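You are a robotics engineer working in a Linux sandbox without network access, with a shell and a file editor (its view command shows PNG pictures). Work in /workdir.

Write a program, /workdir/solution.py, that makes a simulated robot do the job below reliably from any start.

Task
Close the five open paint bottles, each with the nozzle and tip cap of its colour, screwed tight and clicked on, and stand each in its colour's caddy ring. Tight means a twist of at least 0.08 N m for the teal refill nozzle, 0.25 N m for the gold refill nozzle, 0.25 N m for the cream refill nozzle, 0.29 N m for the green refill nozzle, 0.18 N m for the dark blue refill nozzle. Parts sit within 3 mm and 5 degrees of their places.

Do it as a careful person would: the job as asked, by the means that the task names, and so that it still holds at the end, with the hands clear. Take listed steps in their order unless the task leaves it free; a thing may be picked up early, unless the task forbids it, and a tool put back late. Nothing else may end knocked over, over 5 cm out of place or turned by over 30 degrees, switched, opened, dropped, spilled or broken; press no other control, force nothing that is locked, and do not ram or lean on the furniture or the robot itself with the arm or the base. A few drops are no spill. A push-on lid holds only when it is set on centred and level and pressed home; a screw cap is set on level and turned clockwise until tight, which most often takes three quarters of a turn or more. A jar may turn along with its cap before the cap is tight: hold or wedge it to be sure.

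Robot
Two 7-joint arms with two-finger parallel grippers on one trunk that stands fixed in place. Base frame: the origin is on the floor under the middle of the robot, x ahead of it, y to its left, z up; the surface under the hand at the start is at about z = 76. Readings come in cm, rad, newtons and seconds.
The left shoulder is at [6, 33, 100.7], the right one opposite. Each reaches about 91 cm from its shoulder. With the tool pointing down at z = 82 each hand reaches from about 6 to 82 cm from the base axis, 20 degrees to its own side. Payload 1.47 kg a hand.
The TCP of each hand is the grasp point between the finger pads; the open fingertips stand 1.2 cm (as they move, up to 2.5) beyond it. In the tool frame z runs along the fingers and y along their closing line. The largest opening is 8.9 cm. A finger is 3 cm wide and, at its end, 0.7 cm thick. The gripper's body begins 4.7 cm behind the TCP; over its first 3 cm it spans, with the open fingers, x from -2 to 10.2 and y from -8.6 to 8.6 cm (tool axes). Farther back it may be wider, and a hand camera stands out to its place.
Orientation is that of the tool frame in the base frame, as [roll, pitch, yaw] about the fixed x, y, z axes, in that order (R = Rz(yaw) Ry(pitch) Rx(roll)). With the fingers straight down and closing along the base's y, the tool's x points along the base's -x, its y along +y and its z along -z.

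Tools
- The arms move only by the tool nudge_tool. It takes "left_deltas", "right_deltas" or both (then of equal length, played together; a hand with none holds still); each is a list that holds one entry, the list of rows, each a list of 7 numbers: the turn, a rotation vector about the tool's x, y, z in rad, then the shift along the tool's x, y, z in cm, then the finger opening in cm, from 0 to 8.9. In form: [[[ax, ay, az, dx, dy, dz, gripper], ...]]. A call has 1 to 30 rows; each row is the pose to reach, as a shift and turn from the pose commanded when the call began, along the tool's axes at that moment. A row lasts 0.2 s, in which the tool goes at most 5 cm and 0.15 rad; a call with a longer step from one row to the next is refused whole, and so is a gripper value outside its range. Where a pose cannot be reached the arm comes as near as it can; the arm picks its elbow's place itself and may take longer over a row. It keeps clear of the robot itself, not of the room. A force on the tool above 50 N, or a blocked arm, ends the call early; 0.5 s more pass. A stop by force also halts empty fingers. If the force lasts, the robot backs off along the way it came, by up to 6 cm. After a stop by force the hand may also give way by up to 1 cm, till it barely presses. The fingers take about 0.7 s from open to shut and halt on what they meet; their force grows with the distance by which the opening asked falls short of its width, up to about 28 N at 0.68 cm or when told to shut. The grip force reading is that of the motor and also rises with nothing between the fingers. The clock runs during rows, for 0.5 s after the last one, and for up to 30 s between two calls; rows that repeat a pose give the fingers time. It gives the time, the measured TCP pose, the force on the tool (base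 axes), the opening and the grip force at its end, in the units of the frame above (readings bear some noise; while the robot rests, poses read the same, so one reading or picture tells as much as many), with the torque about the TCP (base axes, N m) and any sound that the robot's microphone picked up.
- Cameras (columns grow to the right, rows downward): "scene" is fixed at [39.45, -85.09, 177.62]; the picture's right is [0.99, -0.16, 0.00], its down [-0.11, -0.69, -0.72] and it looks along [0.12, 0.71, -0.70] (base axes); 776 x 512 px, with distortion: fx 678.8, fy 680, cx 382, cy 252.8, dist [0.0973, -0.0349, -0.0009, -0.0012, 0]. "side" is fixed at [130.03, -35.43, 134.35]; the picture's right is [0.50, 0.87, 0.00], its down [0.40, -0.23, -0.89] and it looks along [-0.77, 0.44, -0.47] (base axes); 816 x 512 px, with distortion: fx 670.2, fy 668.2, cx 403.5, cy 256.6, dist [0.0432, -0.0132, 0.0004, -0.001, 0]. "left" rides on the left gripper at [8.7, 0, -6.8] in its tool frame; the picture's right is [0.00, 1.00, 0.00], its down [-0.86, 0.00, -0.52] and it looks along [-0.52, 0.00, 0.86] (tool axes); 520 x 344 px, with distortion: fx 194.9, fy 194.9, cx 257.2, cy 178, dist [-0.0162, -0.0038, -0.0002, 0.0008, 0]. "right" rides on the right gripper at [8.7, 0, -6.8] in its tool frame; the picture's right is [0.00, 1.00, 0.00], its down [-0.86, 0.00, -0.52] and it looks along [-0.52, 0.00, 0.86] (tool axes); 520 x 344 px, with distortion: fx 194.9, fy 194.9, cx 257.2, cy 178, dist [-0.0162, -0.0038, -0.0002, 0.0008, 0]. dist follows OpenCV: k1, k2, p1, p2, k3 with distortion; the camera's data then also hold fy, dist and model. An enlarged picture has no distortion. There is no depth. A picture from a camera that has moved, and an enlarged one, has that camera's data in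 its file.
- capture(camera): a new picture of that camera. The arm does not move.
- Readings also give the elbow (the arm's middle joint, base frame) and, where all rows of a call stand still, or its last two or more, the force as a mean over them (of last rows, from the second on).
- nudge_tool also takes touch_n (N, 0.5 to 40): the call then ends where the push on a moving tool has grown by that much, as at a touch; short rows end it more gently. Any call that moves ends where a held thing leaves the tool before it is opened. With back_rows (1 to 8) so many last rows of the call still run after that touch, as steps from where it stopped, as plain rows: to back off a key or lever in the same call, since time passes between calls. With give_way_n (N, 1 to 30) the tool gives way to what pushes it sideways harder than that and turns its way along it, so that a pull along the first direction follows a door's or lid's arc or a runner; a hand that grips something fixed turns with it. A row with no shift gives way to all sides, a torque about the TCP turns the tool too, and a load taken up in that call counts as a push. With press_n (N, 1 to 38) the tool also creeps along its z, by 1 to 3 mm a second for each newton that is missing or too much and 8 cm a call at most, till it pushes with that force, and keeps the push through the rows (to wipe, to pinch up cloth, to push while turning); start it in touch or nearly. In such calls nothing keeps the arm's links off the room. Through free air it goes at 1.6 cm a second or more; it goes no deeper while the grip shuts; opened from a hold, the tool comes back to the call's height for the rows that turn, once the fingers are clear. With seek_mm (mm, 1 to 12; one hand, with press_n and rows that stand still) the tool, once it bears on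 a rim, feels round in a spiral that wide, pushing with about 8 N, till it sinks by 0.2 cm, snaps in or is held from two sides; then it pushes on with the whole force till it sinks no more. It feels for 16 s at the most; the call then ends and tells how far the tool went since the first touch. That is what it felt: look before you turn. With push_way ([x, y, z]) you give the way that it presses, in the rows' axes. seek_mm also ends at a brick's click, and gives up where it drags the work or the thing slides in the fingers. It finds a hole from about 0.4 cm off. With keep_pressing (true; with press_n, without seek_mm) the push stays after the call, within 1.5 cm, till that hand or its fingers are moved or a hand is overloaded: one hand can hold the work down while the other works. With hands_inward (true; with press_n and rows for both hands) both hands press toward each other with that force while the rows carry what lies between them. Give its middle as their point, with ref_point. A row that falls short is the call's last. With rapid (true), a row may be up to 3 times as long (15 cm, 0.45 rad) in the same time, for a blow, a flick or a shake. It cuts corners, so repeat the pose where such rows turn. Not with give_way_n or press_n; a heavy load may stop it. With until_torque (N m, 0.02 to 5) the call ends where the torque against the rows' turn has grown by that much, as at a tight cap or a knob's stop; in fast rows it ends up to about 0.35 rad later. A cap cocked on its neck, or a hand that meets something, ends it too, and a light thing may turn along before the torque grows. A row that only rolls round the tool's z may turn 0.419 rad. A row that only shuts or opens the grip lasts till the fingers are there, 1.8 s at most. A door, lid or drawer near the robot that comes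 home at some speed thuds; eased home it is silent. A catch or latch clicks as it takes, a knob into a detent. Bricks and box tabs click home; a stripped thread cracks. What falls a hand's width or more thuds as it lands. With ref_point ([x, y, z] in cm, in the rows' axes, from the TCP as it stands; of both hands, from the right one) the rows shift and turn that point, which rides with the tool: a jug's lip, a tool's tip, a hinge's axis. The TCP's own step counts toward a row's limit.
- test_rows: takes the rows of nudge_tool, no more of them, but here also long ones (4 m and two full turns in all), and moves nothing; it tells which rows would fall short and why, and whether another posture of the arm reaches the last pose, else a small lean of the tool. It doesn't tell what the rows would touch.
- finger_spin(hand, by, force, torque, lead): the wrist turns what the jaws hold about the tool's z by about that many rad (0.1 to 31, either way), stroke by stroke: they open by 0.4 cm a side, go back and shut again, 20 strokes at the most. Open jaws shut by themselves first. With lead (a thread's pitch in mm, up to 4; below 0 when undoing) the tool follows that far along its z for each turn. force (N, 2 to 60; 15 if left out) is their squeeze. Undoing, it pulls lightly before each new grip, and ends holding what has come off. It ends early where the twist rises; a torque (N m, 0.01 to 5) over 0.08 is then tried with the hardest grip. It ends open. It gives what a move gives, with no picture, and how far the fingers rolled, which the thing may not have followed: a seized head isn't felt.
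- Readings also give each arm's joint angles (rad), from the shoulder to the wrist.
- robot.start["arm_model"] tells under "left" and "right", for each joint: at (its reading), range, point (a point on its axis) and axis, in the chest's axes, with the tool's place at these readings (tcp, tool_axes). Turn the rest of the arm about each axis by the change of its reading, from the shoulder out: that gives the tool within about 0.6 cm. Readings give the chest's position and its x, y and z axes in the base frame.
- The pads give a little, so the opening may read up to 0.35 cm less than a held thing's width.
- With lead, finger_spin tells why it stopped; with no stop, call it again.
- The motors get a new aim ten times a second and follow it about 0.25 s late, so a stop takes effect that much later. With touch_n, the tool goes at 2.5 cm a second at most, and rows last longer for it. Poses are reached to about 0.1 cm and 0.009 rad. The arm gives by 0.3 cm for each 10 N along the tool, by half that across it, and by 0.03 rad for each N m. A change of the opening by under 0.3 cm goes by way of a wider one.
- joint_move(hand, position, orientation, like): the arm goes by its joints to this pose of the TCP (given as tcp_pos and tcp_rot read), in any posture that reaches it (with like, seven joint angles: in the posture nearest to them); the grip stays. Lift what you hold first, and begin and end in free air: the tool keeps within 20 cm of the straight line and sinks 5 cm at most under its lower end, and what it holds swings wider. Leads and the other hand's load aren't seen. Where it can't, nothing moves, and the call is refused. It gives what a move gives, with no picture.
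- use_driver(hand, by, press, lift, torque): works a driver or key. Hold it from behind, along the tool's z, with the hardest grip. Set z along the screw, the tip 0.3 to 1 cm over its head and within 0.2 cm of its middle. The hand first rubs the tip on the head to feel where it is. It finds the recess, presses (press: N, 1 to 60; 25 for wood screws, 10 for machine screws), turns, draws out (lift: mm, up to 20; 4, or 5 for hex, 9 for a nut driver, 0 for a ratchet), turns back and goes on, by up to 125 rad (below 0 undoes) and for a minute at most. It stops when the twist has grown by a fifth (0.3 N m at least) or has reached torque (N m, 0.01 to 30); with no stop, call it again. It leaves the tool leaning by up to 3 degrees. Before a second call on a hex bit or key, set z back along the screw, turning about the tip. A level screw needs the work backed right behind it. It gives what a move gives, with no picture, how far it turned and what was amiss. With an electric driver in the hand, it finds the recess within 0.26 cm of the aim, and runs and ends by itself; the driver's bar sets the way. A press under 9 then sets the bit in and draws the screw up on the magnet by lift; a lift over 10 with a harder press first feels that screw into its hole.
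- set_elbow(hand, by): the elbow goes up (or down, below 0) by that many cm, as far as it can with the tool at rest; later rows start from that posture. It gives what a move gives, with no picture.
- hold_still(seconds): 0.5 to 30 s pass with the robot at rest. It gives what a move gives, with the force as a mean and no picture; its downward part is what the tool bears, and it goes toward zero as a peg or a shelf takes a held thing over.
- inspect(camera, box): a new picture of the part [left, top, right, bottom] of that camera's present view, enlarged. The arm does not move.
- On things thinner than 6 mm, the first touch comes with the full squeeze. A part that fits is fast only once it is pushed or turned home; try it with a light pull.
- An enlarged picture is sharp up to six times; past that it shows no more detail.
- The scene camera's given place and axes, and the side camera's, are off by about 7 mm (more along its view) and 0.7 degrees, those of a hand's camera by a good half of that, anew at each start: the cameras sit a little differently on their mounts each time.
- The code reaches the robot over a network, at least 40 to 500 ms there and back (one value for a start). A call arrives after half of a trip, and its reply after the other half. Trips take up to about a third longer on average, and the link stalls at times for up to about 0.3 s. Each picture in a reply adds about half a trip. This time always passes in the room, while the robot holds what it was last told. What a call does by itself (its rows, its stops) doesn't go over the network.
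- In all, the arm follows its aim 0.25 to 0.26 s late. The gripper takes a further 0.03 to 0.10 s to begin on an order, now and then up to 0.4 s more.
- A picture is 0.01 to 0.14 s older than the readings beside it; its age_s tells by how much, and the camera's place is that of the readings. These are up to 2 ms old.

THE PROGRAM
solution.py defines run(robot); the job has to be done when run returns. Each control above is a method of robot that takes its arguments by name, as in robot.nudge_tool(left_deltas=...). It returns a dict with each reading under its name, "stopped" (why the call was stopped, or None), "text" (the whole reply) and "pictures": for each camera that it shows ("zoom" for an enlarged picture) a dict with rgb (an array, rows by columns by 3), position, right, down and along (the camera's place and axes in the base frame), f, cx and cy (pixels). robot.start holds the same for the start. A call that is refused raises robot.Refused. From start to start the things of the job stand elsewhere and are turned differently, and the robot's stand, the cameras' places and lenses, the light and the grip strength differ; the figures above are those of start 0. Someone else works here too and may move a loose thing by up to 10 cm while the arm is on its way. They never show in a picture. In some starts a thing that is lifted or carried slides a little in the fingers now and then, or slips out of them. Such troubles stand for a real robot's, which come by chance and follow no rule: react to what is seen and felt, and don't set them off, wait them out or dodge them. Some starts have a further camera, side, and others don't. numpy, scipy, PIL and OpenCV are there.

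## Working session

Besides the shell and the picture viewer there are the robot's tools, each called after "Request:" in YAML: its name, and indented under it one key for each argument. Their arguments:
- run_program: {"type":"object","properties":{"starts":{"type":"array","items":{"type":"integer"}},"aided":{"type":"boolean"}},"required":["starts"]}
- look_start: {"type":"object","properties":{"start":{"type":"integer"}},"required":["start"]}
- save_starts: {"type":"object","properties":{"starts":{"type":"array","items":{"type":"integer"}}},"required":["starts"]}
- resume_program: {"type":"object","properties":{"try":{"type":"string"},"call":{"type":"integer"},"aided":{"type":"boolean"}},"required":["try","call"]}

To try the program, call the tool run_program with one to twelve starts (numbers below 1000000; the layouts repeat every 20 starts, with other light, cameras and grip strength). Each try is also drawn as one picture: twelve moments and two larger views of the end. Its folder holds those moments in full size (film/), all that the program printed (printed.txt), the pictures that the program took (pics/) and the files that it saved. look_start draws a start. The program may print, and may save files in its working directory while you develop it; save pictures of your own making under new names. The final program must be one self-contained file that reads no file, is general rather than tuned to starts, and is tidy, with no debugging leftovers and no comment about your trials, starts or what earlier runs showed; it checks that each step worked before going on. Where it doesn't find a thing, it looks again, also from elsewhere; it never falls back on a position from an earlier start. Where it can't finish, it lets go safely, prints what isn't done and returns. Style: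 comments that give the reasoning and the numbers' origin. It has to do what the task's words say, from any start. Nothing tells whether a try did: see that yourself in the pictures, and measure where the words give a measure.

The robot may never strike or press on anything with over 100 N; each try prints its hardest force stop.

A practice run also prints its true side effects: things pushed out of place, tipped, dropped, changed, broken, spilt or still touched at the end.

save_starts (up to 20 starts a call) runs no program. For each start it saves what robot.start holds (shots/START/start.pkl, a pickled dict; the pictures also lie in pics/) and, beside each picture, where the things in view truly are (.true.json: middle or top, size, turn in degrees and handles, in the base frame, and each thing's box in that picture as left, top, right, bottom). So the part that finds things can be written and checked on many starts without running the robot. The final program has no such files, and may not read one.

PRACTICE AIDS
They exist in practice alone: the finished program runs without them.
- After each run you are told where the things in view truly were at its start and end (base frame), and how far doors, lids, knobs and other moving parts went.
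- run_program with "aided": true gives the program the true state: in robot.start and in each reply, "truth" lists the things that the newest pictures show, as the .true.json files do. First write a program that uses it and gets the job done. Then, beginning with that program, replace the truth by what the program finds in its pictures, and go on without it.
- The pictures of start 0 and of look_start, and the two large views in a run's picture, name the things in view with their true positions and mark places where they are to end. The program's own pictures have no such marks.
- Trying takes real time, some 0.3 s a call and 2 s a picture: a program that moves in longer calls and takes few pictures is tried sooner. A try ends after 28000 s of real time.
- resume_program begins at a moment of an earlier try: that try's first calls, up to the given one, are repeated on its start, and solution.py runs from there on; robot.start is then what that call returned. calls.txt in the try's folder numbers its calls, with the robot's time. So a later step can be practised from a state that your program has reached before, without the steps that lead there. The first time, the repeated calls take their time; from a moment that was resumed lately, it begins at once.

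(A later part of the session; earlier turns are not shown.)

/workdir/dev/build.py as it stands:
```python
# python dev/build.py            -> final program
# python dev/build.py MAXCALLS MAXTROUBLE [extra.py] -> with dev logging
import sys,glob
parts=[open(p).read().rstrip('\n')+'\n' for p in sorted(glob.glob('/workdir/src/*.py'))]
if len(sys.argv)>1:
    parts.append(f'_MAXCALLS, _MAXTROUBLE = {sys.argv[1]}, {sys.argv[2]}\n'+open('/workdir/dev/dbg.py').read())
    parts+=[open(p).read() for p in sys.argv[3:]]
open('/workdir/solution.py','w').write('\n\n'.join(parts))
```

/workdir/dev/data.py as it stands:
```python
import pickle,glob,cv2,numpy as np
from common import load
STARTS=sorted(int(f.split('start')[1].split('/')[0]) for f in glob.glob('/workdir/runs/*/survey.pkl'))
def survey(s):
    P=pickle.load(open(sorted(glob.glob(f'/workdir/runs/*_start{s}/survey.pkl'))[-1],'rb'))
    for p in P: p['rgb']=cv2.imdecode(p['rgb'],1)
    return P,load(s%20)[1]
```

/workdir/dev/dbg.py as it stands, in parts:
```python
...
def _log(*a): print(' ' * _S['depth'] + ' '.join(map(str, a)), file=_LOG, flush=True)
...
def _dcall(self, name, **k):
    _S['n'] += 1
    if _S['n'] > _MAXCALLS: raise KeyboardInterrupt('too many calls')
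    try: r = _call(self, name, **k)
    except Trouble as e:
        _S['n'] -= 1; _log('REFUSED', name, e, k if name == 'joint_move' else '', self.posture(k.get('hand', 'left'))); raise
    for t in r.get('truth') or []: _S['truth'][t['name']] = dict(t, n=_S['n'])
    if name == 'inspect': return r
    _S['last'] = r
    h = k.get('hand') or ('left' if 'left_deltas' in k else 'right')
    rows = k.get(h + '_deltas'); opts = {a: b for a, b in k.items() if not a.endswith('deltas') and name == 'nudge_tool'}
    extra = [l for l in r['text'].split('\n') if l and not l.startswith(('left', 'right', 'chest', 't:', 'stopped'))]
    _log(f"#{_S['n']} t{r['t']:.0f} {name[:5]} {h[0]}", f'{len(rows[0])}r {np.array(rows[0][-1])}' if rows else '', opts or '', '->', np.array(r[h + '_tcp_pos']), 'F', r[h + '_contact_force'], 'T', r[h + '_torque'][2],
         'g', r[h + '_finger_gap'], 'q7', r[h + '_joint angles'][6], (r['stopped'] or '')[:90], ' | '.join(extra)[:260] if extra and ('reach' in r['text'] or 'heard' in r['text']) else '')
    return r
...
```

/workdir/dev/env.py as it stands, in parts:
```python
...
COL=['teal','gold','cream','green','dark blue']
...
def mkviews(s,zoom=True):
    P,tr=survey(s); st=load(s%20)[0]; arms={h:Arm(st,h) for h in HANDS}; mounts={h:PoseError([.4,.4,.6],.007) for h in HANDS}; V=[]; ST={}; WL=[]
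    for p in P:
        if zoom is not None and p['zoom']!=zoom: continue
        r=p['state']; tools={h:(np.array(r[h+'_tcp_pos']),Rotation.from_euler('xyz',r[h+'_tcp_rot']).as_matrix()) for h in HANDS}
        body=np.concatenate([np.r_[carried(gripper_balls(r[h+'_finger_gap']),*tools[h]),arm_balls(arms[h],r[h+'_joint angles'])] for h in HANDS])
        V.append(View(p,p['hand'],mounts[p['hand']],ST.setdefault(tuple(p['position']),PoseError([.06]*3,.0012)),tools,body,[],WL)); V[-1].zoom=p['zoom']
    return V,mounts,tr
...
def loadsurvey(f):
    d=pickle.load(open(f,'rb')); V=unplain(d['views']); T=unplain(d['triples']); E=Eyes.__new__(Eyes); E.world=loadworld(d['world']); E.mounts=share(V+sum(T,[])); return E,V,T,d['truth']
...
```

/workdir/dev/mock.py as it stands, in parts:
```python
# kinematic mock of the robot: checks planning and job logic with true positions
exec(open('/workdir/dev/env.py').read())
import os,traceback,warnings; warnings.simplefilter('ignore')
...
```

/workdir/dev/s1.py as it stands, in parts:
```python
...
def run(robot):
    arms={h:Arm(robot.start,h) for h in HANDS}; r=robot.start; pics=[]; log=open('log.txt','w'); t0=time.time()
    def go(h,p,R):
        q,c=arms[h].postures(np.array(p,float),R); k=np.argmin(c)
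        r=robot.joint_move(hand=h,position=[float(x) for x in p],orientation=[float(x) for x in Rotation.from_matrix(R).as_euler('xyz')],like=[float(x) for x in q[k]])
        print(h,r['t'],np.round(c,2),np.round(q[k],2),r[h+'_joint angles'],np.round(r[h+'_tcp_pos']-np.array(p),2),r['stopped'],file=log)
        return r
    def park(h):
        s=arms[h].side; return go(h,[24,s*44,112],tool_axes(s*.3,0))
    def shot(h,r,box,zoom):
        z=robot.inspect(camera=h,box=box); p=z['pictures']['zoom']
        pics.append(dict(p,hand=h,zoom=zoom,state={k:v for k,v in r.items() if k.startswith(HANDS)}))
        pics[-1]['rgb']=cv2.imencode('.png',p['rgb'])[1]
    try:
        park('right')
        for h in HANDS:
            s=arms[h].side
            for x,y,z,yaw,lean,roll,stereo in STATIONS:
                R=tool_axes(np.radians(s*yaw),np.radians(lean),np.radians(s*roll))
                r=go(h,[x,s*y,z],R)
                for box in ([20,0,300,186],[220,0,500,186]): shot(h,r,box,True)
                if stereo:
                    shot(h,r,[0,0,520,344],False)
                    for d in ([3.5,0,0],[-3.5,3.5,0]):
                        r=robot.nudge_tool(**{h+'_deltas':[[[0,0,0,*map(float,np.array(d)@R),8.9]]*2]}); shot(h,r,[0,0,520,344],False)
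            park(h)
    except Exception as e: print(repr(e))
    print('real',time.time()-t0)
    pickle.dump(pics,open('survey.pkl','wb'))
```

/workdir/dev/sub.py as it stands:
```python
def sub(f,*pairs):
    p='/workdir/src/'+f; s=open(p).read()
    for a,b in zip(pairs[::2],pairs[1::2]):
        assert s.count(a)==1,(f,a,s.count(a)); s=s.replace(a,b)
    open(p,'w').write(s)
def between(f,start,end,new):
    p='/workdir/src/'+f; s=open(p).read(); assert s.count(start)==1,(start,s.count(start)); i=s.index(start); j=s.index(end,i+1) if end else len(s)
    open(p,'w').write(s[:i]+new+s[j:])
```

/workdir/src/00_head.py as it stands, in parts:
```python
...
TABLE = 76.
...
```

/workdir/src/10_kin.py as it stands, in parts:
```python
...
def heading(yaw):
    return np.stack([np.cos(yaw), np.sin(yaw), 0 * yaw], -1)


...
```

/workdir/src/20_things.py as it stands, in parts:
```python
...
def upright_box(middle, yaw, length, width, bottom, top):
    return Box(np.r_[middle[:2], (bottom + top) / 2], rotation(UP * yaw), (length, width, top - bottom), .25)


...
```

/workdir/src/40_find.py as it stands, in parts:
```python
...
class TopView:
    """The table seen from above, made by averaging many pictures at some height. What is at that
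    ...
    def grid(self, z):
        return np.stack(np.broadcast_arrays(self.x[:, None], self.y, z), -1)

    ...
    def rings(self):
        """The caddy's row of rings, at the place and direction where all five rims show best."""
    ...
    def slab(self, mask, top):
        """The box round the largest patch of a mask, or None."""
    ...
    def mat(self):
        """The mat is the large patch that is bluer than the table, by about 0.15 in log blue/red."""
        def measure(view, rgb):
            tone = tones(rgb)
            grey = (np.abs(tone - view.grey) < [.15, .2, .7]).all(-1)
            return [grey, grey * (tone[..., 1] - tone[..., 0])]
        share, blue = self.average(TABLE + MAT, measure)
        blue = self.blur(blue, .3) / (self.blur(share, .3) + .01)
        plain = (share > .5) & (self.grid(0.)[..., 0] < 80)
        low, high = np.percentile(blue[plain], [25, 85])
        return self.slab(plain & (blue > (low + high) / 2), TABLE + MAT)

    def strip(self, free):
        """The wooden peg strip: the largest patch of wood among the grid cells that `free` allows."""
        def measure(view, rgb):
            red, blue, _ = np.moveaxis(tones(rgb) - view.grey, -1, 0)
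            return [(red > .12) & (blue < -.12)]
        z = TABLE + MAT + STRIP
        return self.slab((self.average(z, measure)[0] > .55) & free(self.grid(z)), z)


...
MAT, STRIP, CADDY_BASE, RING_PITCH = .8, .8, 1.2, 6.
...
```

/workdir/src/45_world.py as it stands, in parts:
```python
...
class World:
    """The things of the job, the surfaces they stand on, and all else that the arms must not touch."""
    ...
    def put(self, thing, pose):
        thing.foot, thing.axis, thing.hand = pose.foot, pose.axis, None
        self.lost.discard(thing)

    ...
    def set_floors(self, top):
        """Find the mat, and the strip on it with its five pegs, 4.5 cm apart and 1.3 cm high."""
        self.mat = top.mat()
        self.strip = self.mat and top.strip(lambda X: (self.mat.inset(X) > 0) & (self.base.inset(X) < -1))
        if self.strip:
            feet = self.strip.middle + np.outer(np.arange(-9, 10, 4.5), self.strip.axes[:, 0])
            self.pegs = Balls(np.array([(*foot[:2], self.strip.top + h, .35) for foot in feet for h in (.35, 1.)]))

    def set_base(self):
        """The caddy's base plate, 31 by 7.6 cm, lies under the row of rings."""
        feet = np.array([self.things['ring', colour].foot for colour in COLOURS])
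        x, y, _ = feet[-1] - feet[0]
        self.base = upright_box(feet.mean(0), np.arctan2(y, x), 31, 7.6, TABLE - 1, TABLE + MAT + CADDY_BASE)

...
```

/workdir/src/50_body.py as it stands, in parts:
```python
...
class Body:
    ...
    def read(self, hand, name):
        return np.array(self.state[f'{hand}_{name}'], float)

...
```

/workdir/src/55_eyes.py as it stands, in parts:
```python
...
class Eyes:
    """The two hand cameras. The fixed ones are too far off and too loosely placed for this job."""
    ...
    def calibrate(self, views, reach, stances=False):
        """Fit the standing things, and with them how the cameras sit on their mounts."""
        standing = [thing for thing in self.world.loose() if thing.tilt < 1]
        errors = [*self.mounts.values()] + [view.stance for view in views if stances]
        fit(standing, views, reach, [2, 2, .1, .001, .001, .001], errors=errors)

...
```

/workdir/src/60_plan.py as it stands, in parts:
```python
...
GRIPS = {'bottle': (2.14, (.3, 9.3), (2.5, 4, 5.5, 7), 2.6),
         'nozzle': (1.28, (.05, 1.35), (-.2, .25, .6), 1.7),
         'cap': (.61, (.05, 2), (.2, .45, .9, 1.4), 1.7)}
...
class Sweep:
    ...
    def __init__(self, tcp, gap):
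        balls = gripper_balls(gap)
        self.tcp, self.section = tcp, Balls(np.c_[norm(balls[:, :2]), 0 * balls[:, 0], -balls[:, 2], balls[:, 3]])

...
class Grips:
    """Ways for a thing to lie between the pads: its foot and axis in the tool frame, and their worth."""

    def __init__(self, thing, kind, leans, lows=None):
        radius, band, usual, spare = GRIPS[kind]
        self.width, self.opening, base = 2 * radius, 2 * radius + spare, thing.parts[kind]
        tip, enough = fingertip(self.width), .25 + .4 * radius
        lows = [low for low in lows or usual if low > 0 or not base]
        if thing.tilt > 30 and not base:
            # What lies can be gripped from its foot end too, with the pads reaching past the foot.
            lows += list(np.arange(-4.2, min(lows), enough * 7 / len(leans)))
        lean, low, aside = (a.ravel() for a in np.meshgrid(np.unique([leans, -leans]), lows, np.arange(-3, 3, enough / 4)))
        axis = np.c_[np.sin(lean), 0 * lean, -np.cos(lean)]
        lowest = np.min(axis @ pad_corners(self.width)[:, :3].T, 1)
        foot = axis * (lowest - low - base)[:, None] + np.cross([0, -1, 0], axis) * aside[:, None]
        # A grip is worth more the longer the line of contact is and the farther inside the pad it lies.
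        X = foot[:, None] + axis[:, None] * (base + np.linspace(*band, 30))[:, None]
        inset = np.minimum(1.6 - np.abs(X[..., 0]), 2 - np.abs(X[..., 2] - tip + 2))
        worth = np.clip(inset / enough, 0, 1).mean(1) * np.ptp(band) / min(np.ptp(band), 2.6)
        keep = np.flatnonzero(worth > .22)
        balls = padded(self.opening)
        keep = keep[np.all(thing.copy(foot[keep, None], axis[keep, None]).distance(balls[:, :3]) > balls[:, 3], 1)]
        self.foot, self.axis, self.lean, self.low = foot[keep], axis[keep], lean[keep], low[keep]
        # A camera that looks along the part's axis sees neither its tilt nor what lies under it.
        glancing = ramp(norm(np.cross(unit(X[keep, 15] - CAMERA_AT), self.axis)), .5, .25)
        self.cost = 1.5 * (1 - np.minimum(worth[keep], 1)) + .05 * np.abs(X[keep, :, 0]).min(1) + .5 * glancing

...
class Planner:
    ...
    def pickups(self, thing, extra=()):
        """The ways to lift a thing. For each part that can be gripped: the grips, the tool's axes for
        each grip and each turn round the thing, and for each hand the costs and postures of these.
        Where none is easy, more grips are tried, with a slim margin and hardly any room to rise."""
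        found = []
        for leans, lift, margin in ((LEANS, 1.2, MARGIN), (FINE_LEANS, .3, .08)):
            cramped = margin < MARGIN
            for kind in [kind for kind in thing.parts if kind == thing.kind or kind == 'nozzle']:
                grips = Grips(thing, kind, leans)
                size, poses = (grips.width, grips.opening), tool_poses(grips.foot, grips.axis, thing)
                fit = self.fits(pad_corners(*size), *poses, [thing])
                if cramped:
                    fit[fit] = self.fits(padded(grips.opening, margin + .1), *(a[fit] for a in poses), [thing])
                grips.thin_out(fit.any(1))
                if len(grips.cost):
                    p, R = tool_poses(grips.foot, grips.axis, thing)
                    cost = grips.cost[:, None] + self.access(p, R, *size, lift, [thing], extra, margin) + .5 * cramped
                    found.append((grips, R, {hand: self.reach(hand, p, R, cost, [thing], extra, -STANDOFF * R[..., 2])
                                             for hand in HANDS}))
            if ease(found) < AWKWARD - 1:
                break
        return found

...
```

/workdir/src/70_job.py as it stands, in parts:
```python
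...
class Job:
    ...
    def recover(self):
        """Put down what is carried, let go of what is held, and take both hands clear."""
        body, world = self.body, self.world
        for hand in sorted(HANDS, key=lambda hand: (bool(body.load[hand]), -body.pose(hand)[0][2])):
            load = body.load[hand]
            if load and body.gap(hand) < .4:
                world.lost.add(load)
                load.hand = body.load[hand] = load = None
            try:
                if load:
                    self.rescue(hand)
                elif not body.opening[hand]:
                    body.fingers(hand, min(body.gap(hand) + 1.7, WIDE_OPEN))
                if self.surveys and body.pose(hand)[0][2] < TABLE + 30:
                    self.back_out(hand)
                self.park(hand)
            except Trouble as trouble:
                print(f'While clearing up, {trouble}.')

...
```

View /tmp/a.png

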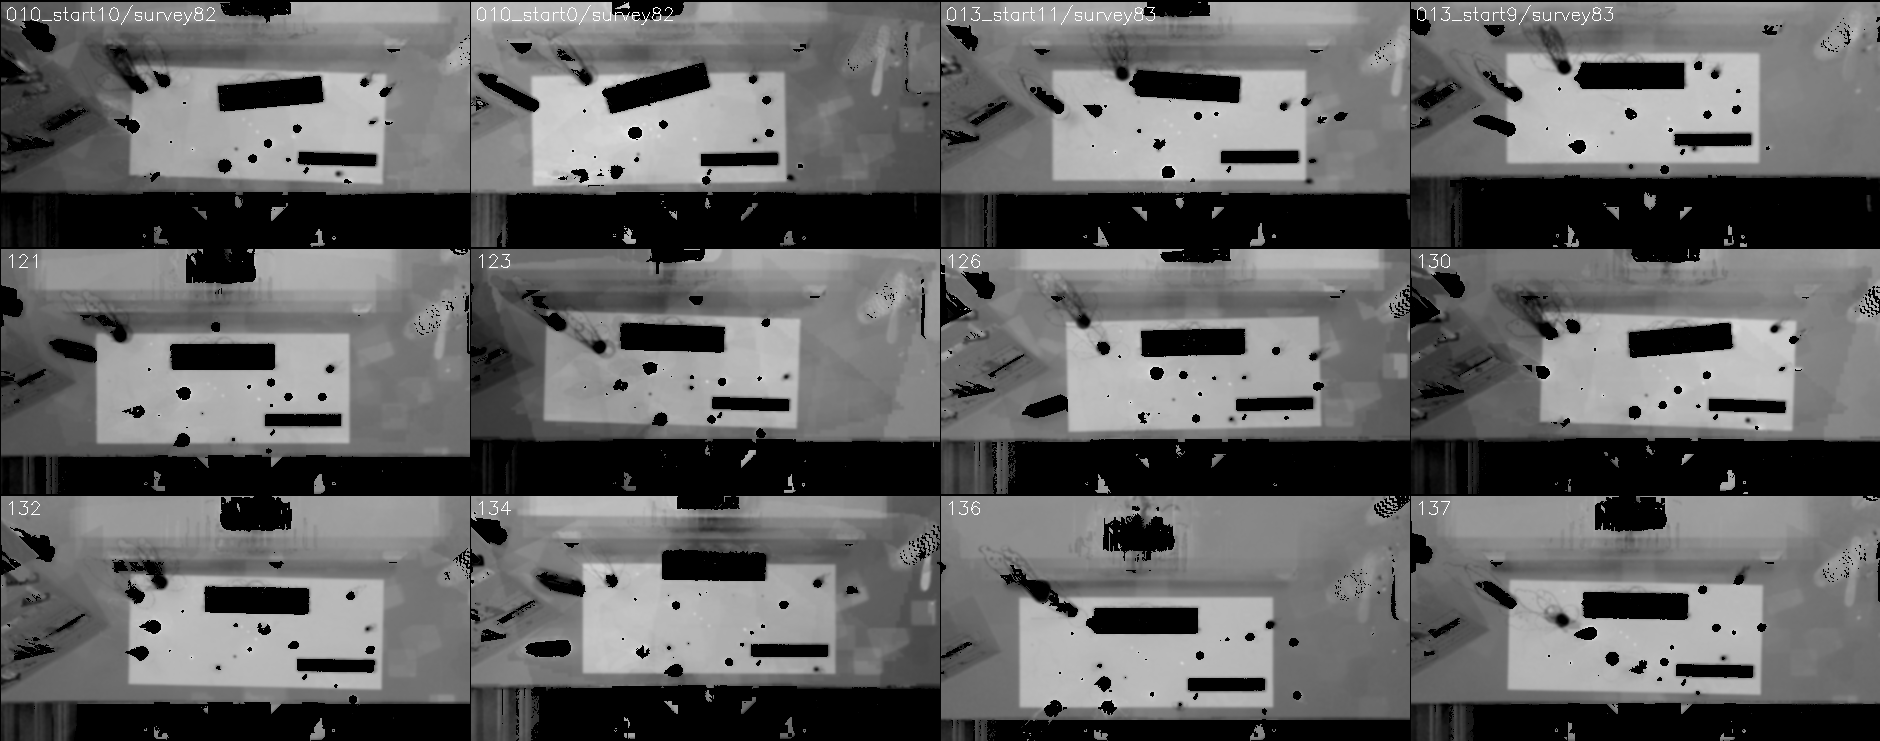

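```bash
cd /workdir; export OMP_NUM_THREADS=1 OPENBLAS_NUM_THREADS=1; python - <<'E'
exec(open('dev/sub.py').read())
between('40_find.py','    def slab(','    def mat(','''    def slab(self, mask, top):
        """The box whose sides fit the outline of a mask's largest patch best, or None. Each side is the
        line that most of the outline lies on, so sun spots and things at the edge do not shift it."""
        mask = np.uint8(ndimage.binary_opening(mask, np.ones((5, 5))))
        if not mask.any():
            return None
        j, i = max(cv2.findContours(mask, cv2.RETR_EXTERNAL, cv2.CHAIN_APPROX_NONE)[-2], key=len)[:, 0].T
        X, yaws = self.grid(top)[i, j], np.radians(np.arange(0, 360, .25)).reshape(4, -1)
        middle = X.mean(0)
        counts = [np.histogram((X - middle) @ heading(yaw), np.arange(.45, 60, .1))[0] for yaw in yaws.ravel()]
        counts = ndimage.gaussian_filter1d(np.float32(counts), 2.5).reshape(*yaws.shape, -1)
        k = counts.max(2).sum(0).argmax()
        yaws, sides = yaws[:, k], .5 + .1 * counts[:, k].argmax(1) + self.CELL / 2
        size = sides[:2] + sides[2:]
        return upright_box(middle + sides @ heading(yaws) / 2, yaws[size.argmax()], size.max(), size.min(), TABLE - 1, top)

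''')
E
cat > /tmp/t4.py <<'E'
exec(open('/workdir/dev/env.py').read())
def go(k,E,V):
    W=E.world
    for ring, pose in zip([W.things['ring',c] for c in COL], TopView(V).rings()): W.put(ring,pose)
    E.calibrate(V,1.2); W.set_base(); W.set_floors(TopView(V))
    print(k,*[f'{b.middle[:2]} {2*b.half[:2]} {np.degrees(np.arctan2(b.axes[1,0],b.axes[0,0])):.1f} |' for b in (W.mat,W.strip)],flush=True)
for f in ['010_start10/survey82','010_start0/survey82','013_start0/survey82','013_start11/survey83','013_start9/survey83']:
    E,V,T,tr=loadsurvey(f'/workdir/runs/{f}.pkl'); go(f[:11],E,V)
for s in STARTS:
    V,M,tr=mkviews(s); E=Eyes.__new__(Eyes); E.world=W=World(); E.mounts=M; go(s,E,V)
E
timeout 500 python /tmp/t4.py
```

```text
010_start10 [58.58 -5.81] [76.4 33.2] 88.0 | [ 48.13 -29.15] [23.   3.6] 88.0 |
010_start0/ [57.35 15.45] [76.3 33. ] 90.8 | [48.07 -9.04] [23.   3.7] 91.3 |
013_start0/ [57.3  15.46] [76.2 33.1] 90.8 | [48.11 -9.03] [22.9  3.6] 91.0 |
013_start11 [58.39 -0.03] [76.  32.9] 90.3 | [ 48.9  -23.83] [22.8  3.6] 90.0 |
013_start9/ [63.56  4.81] [75.9 33. ] 90.0 | [ 53.93 -18.93] [23.1  3.6] 90.0 |
121 [53.55  4.82] [75.9 32.9] 90.0 | [ 44.1  -18.93] [23.1  3.6] 90.0 |
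123 [53.67 11.2 ] [76.  21.9] 88.0 | [ 48.79 -12.4 ] [22.8  3.6] 88.0 |
126 [57.78 -4.11] [76. 33.] 91.3 | [ 48.82 -28.33] [22.8  3.7] 91.0 |
130 [58.79 -5.76] [76.  33.4] 88.0 | [ 48.23 -29.11] [23.   3.6] 88.0 |
132 [54.6  -5.05] [76.1 33. ] 88.8 | [ 44.51 -28.82] [23.   3.7] 88.8 |
134 [55.93  0.31] [75.9 27.8] 90.0 | [ 48.9  -23.81] [22.9  3.7] 89.5 |
136 [48.46 10.01] [76.1 33.1] 90.0 | [ 38.9  -13.89] [23.2  3.6] 90.0 |
137 [52.94  4.21] [76. 33.] 88.8 | [ 42.97 -19.48] [23.   3.7] 89.0 |
```

```bash
cd /workdir; export OMP_NUM_THREADS=1 OPENBLAS_NUM_THREADS=1; python - <<'E'
exec(open('dev/sub.py').read())
between('40_find.py','    def slab(','    def mat(','''    def slab(self, mask, length, width, top):
        """The box of this size whose sides run along most of the outline of a mask's largest patch, or
        None. Sun spots and things at its edge then do not shift it."""
        mask = np.uint8(ndimage.binary_opening(mask, np.ones((5, 5))))
        if not mask.any():
            return None
        j, i = max(cv2.findContours(mask, cv2.RETR_EXTERNAL, cv2.CHAIN_APPROX_NONE)[-2], key=len)[:, 0].T
        X = self.grid(top)[i, j]
        middle = X.mean(0)

        def sides(yaw, size):
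            """How much of the outline lies on two sides that far apart, and the shift that centres them."""
            along, shifts = (X - middle) @ heading(yaw), np.arange(-size / 3, size / 3, .1)
            middles = np.r_[along - (size - self.CELL) / 2, along + (size - self.CELL) / 2]
            counts = ndimage.gaussian_filter1d(np.float32(np.histogram(middles, shifts)[0]), 2.5)
            return np.r_[counts.max(), (shifts[counts.argmax()] + .05) * heading(yaw)]

        yaws = np.radians(np.arange(0, 180, .25))
        fits = np.array([sides(yaw, length) + sides(yaw + np.pi / 2, width) for yaw in yaws])
        best = fits[:, 0].argmax()
        return upright_box(middle + fits[best, 1:], yaws[best], length, width, TABLE - 1, top)

''')
sub('40_find.py','''        return self.slab(plain & (blue > (low + high) / 2), TABLE + MAT)''','''        return self.slab(plain & (blue > (low + high) / 2), 76, 33, TABLE + MAT)''',
'''> .55) & free(self.grid(z)), z)''','''> .55) & free(self.grid(z)), 23, 3.6, z)''',
'"""The mat is the large patch that is bluer','"""The mat, 76 by 33 cm, is the patch that is bluer',
'"""The wooden peg strip: the largest patch of wood among the grid cells that `free` allows."""','"""The peg strip, 23 by 3.6 cm: the largest patch of wood among the cells that `free` allows."""')
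E
timeout 500 python /tmp/t4.py
```

```text
010_start10 [58.49 -5.83] [76. 33.] 87.8 | [ 48.13 -29.12] [23.   3.6] 88.0 |
010_start0/ [57.35 15.37] [76. 33.] 90.8 | [48.12 -9.01] [23.   3.6] 91.3 |
013_start0/ [57.35 15.42] [76. 33.] 90.8 | [48.1  -8.95] [23.   3.6] 91.0 |
013_start11 [58.35 -0.06] [76. 33.] 90.0 | [ 48.9 -23.9] [23.   3.6] 90.0 |
013_start9/ [63.56  4.83] [76. 33.] 90.0 | [ 53.93 -18.85] [23.   3.6] 90.0 |
121 [53.5   4.84] [76. 33.] 90.0 | [ 44.1  -18.95] [23.   3.6] 90.0 |
123 [59.21 10.97] [76. 33.] 88.0 | [ 48.79 -12.37] [23.   3.6] 88.2 |
126 [57.79 -4.14] [76. 33.] 91.3 | [ 48.87 -28.4 ] [23.   3.6] 91.0 |
130 [58.69 -5.79] [76. 33.] 87.8 | [ 48.23 -29.08] [23.   3.6] 88.0 |
132 [54.6  -5.03] [76. 33.] 88.8 | [ 44.56 -28.79] [23.   3.6] 88.8 |
134 [58.55  0.32] [76. 33.] 89.5 | [ 48.86 -23.73] [23.   3.6] 89.8 |
136 [48.52 10.03] [76. 33.] 90.3 | [ 38.9  -13.86] [23.   3.6] 90.0 |
137 [52.95  4.28] [76. 33.] 88.8 | [ 43.02 -19.45] [23.   3.6] 89.0 |
```

```bash
cd /workdir; export OMP_NUM_THREADS=1 OPENBLAS_NUM_THREADS=1; python - <<'E'
exec(open('dev/sub.py').read())
sub('60_plan.py','''    def __init__(self, thing, kind, leans, lows=None):
        radius, band, usual, spare = GRIPS[kind]
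        self.width, self.opening, base = 2 * radius, 2 * radius + spare, thing.parts[kind]
''','''    def __init__(self, thing, kind, leans, lows=None, cramped=False):
        radius, band, usual, spare = GRIPS[kind]
        self.width, self.opening, base = 2 * radius, 2 * radius + (1.2 if cramped else spare), thing.parts[kind]
''','keep = np.flatnonzero(worth > .22)','keep = np.flatnonzero(worth > (.15 if cramped else .22))',
'grips = Grips(thing, kind, leans)\n','grips = Grips(thing, kind, leans, cramped=cramped)\n')
sub('70_job.py','''            except Trouble as trouble:
                print(f'{colour}: {trouble}.')''','''            except Exception as trouble:
                print(f'{colour}: {trouble}.')''','''            except Trouble as trouble:
                print(f'While clearing up''','''            except Exception as trouble:
                print(f'While clearing up''')
s=open('dev/dbg.py').read()
s=s.replace('''        except Trouble as e:
            if not hasattr(e, 'seen'): e.seen = 1; _log('TROUBLE', e)
''','''        except Exception as e:
            if not hasattr(e, 'seen'): e.seen = 1; _log('TROUBLE', e if isinstance(e, Trouble) else traceback.format_exc())
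''')
open('dev/dbg.py','w').write(s)
E
timeout 300 python /tmp/t3.py | cut -c1-200;  (TB=1 timeout 500 python dev/mock.py 10 > /tmp/m1.txt 2>&1 &) ; TB=1 timeout 500 python dev/mock.py 12 > /tmp/m2.txt 2>&1; sleep 8; grep -E 'layout|TB|: the|: there|While|Error' /tmp/m1.txt /tmp/m2.txt | sed 's/.*\]\([a-z ]*:\)/\1/' | cut -c1-220; python dev/build.py 1100 6
```

```text
1 gold nozzle [71.8  7.2 76. ] [0. 0. 1.] 0.2 0.1 ease 2.1 [('left', np.float64(3.3), -15, 15), ('left', np.float64(3.5), -15, 15), ('left', np.float64(3.6), -15, 15), ('left', np.float64(3.8), 45, 45
(np.float64(0.278613975856544), np.float64(0.27891467389363744))
3 cream nozzle [79.34  3.61 77.66] [ 0.93 -0.05 -0.36] 2.7 0.1 ease 2.7 [('left', np.float64(4.4), 150, 39), ('left', np.float64(4.4), 150, 39), ('left', np.float64(4.5), 150, 39), ('left', np.float64
(np.float64(0.16721512558390828), np.float64(0.41119814830330714))
12 cream nozzle [ 74.87 -11.56  77.63] [ 0.92  0.17 -0.35] 0.9 0.0 ease 3.0 [('right', np.float64(4.5), 150, 40), ('right', np.float64(4.7), 144, 34), ('right', np.float64(5.0), -132, 22), ('left', np
(np.float64(0.1384238102090336), np.float64(0.21209618122385376))
/tmp/m1.txt:layout 10 done [True, True, True, True, True] calls 483 sim t 1164 loaded swings 0 cpu 79
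/tmp/m2.txt:layout 12 done [True, True, True, True, True] calls 492 sim t 1188 loaded swings 0 cpu 78
```

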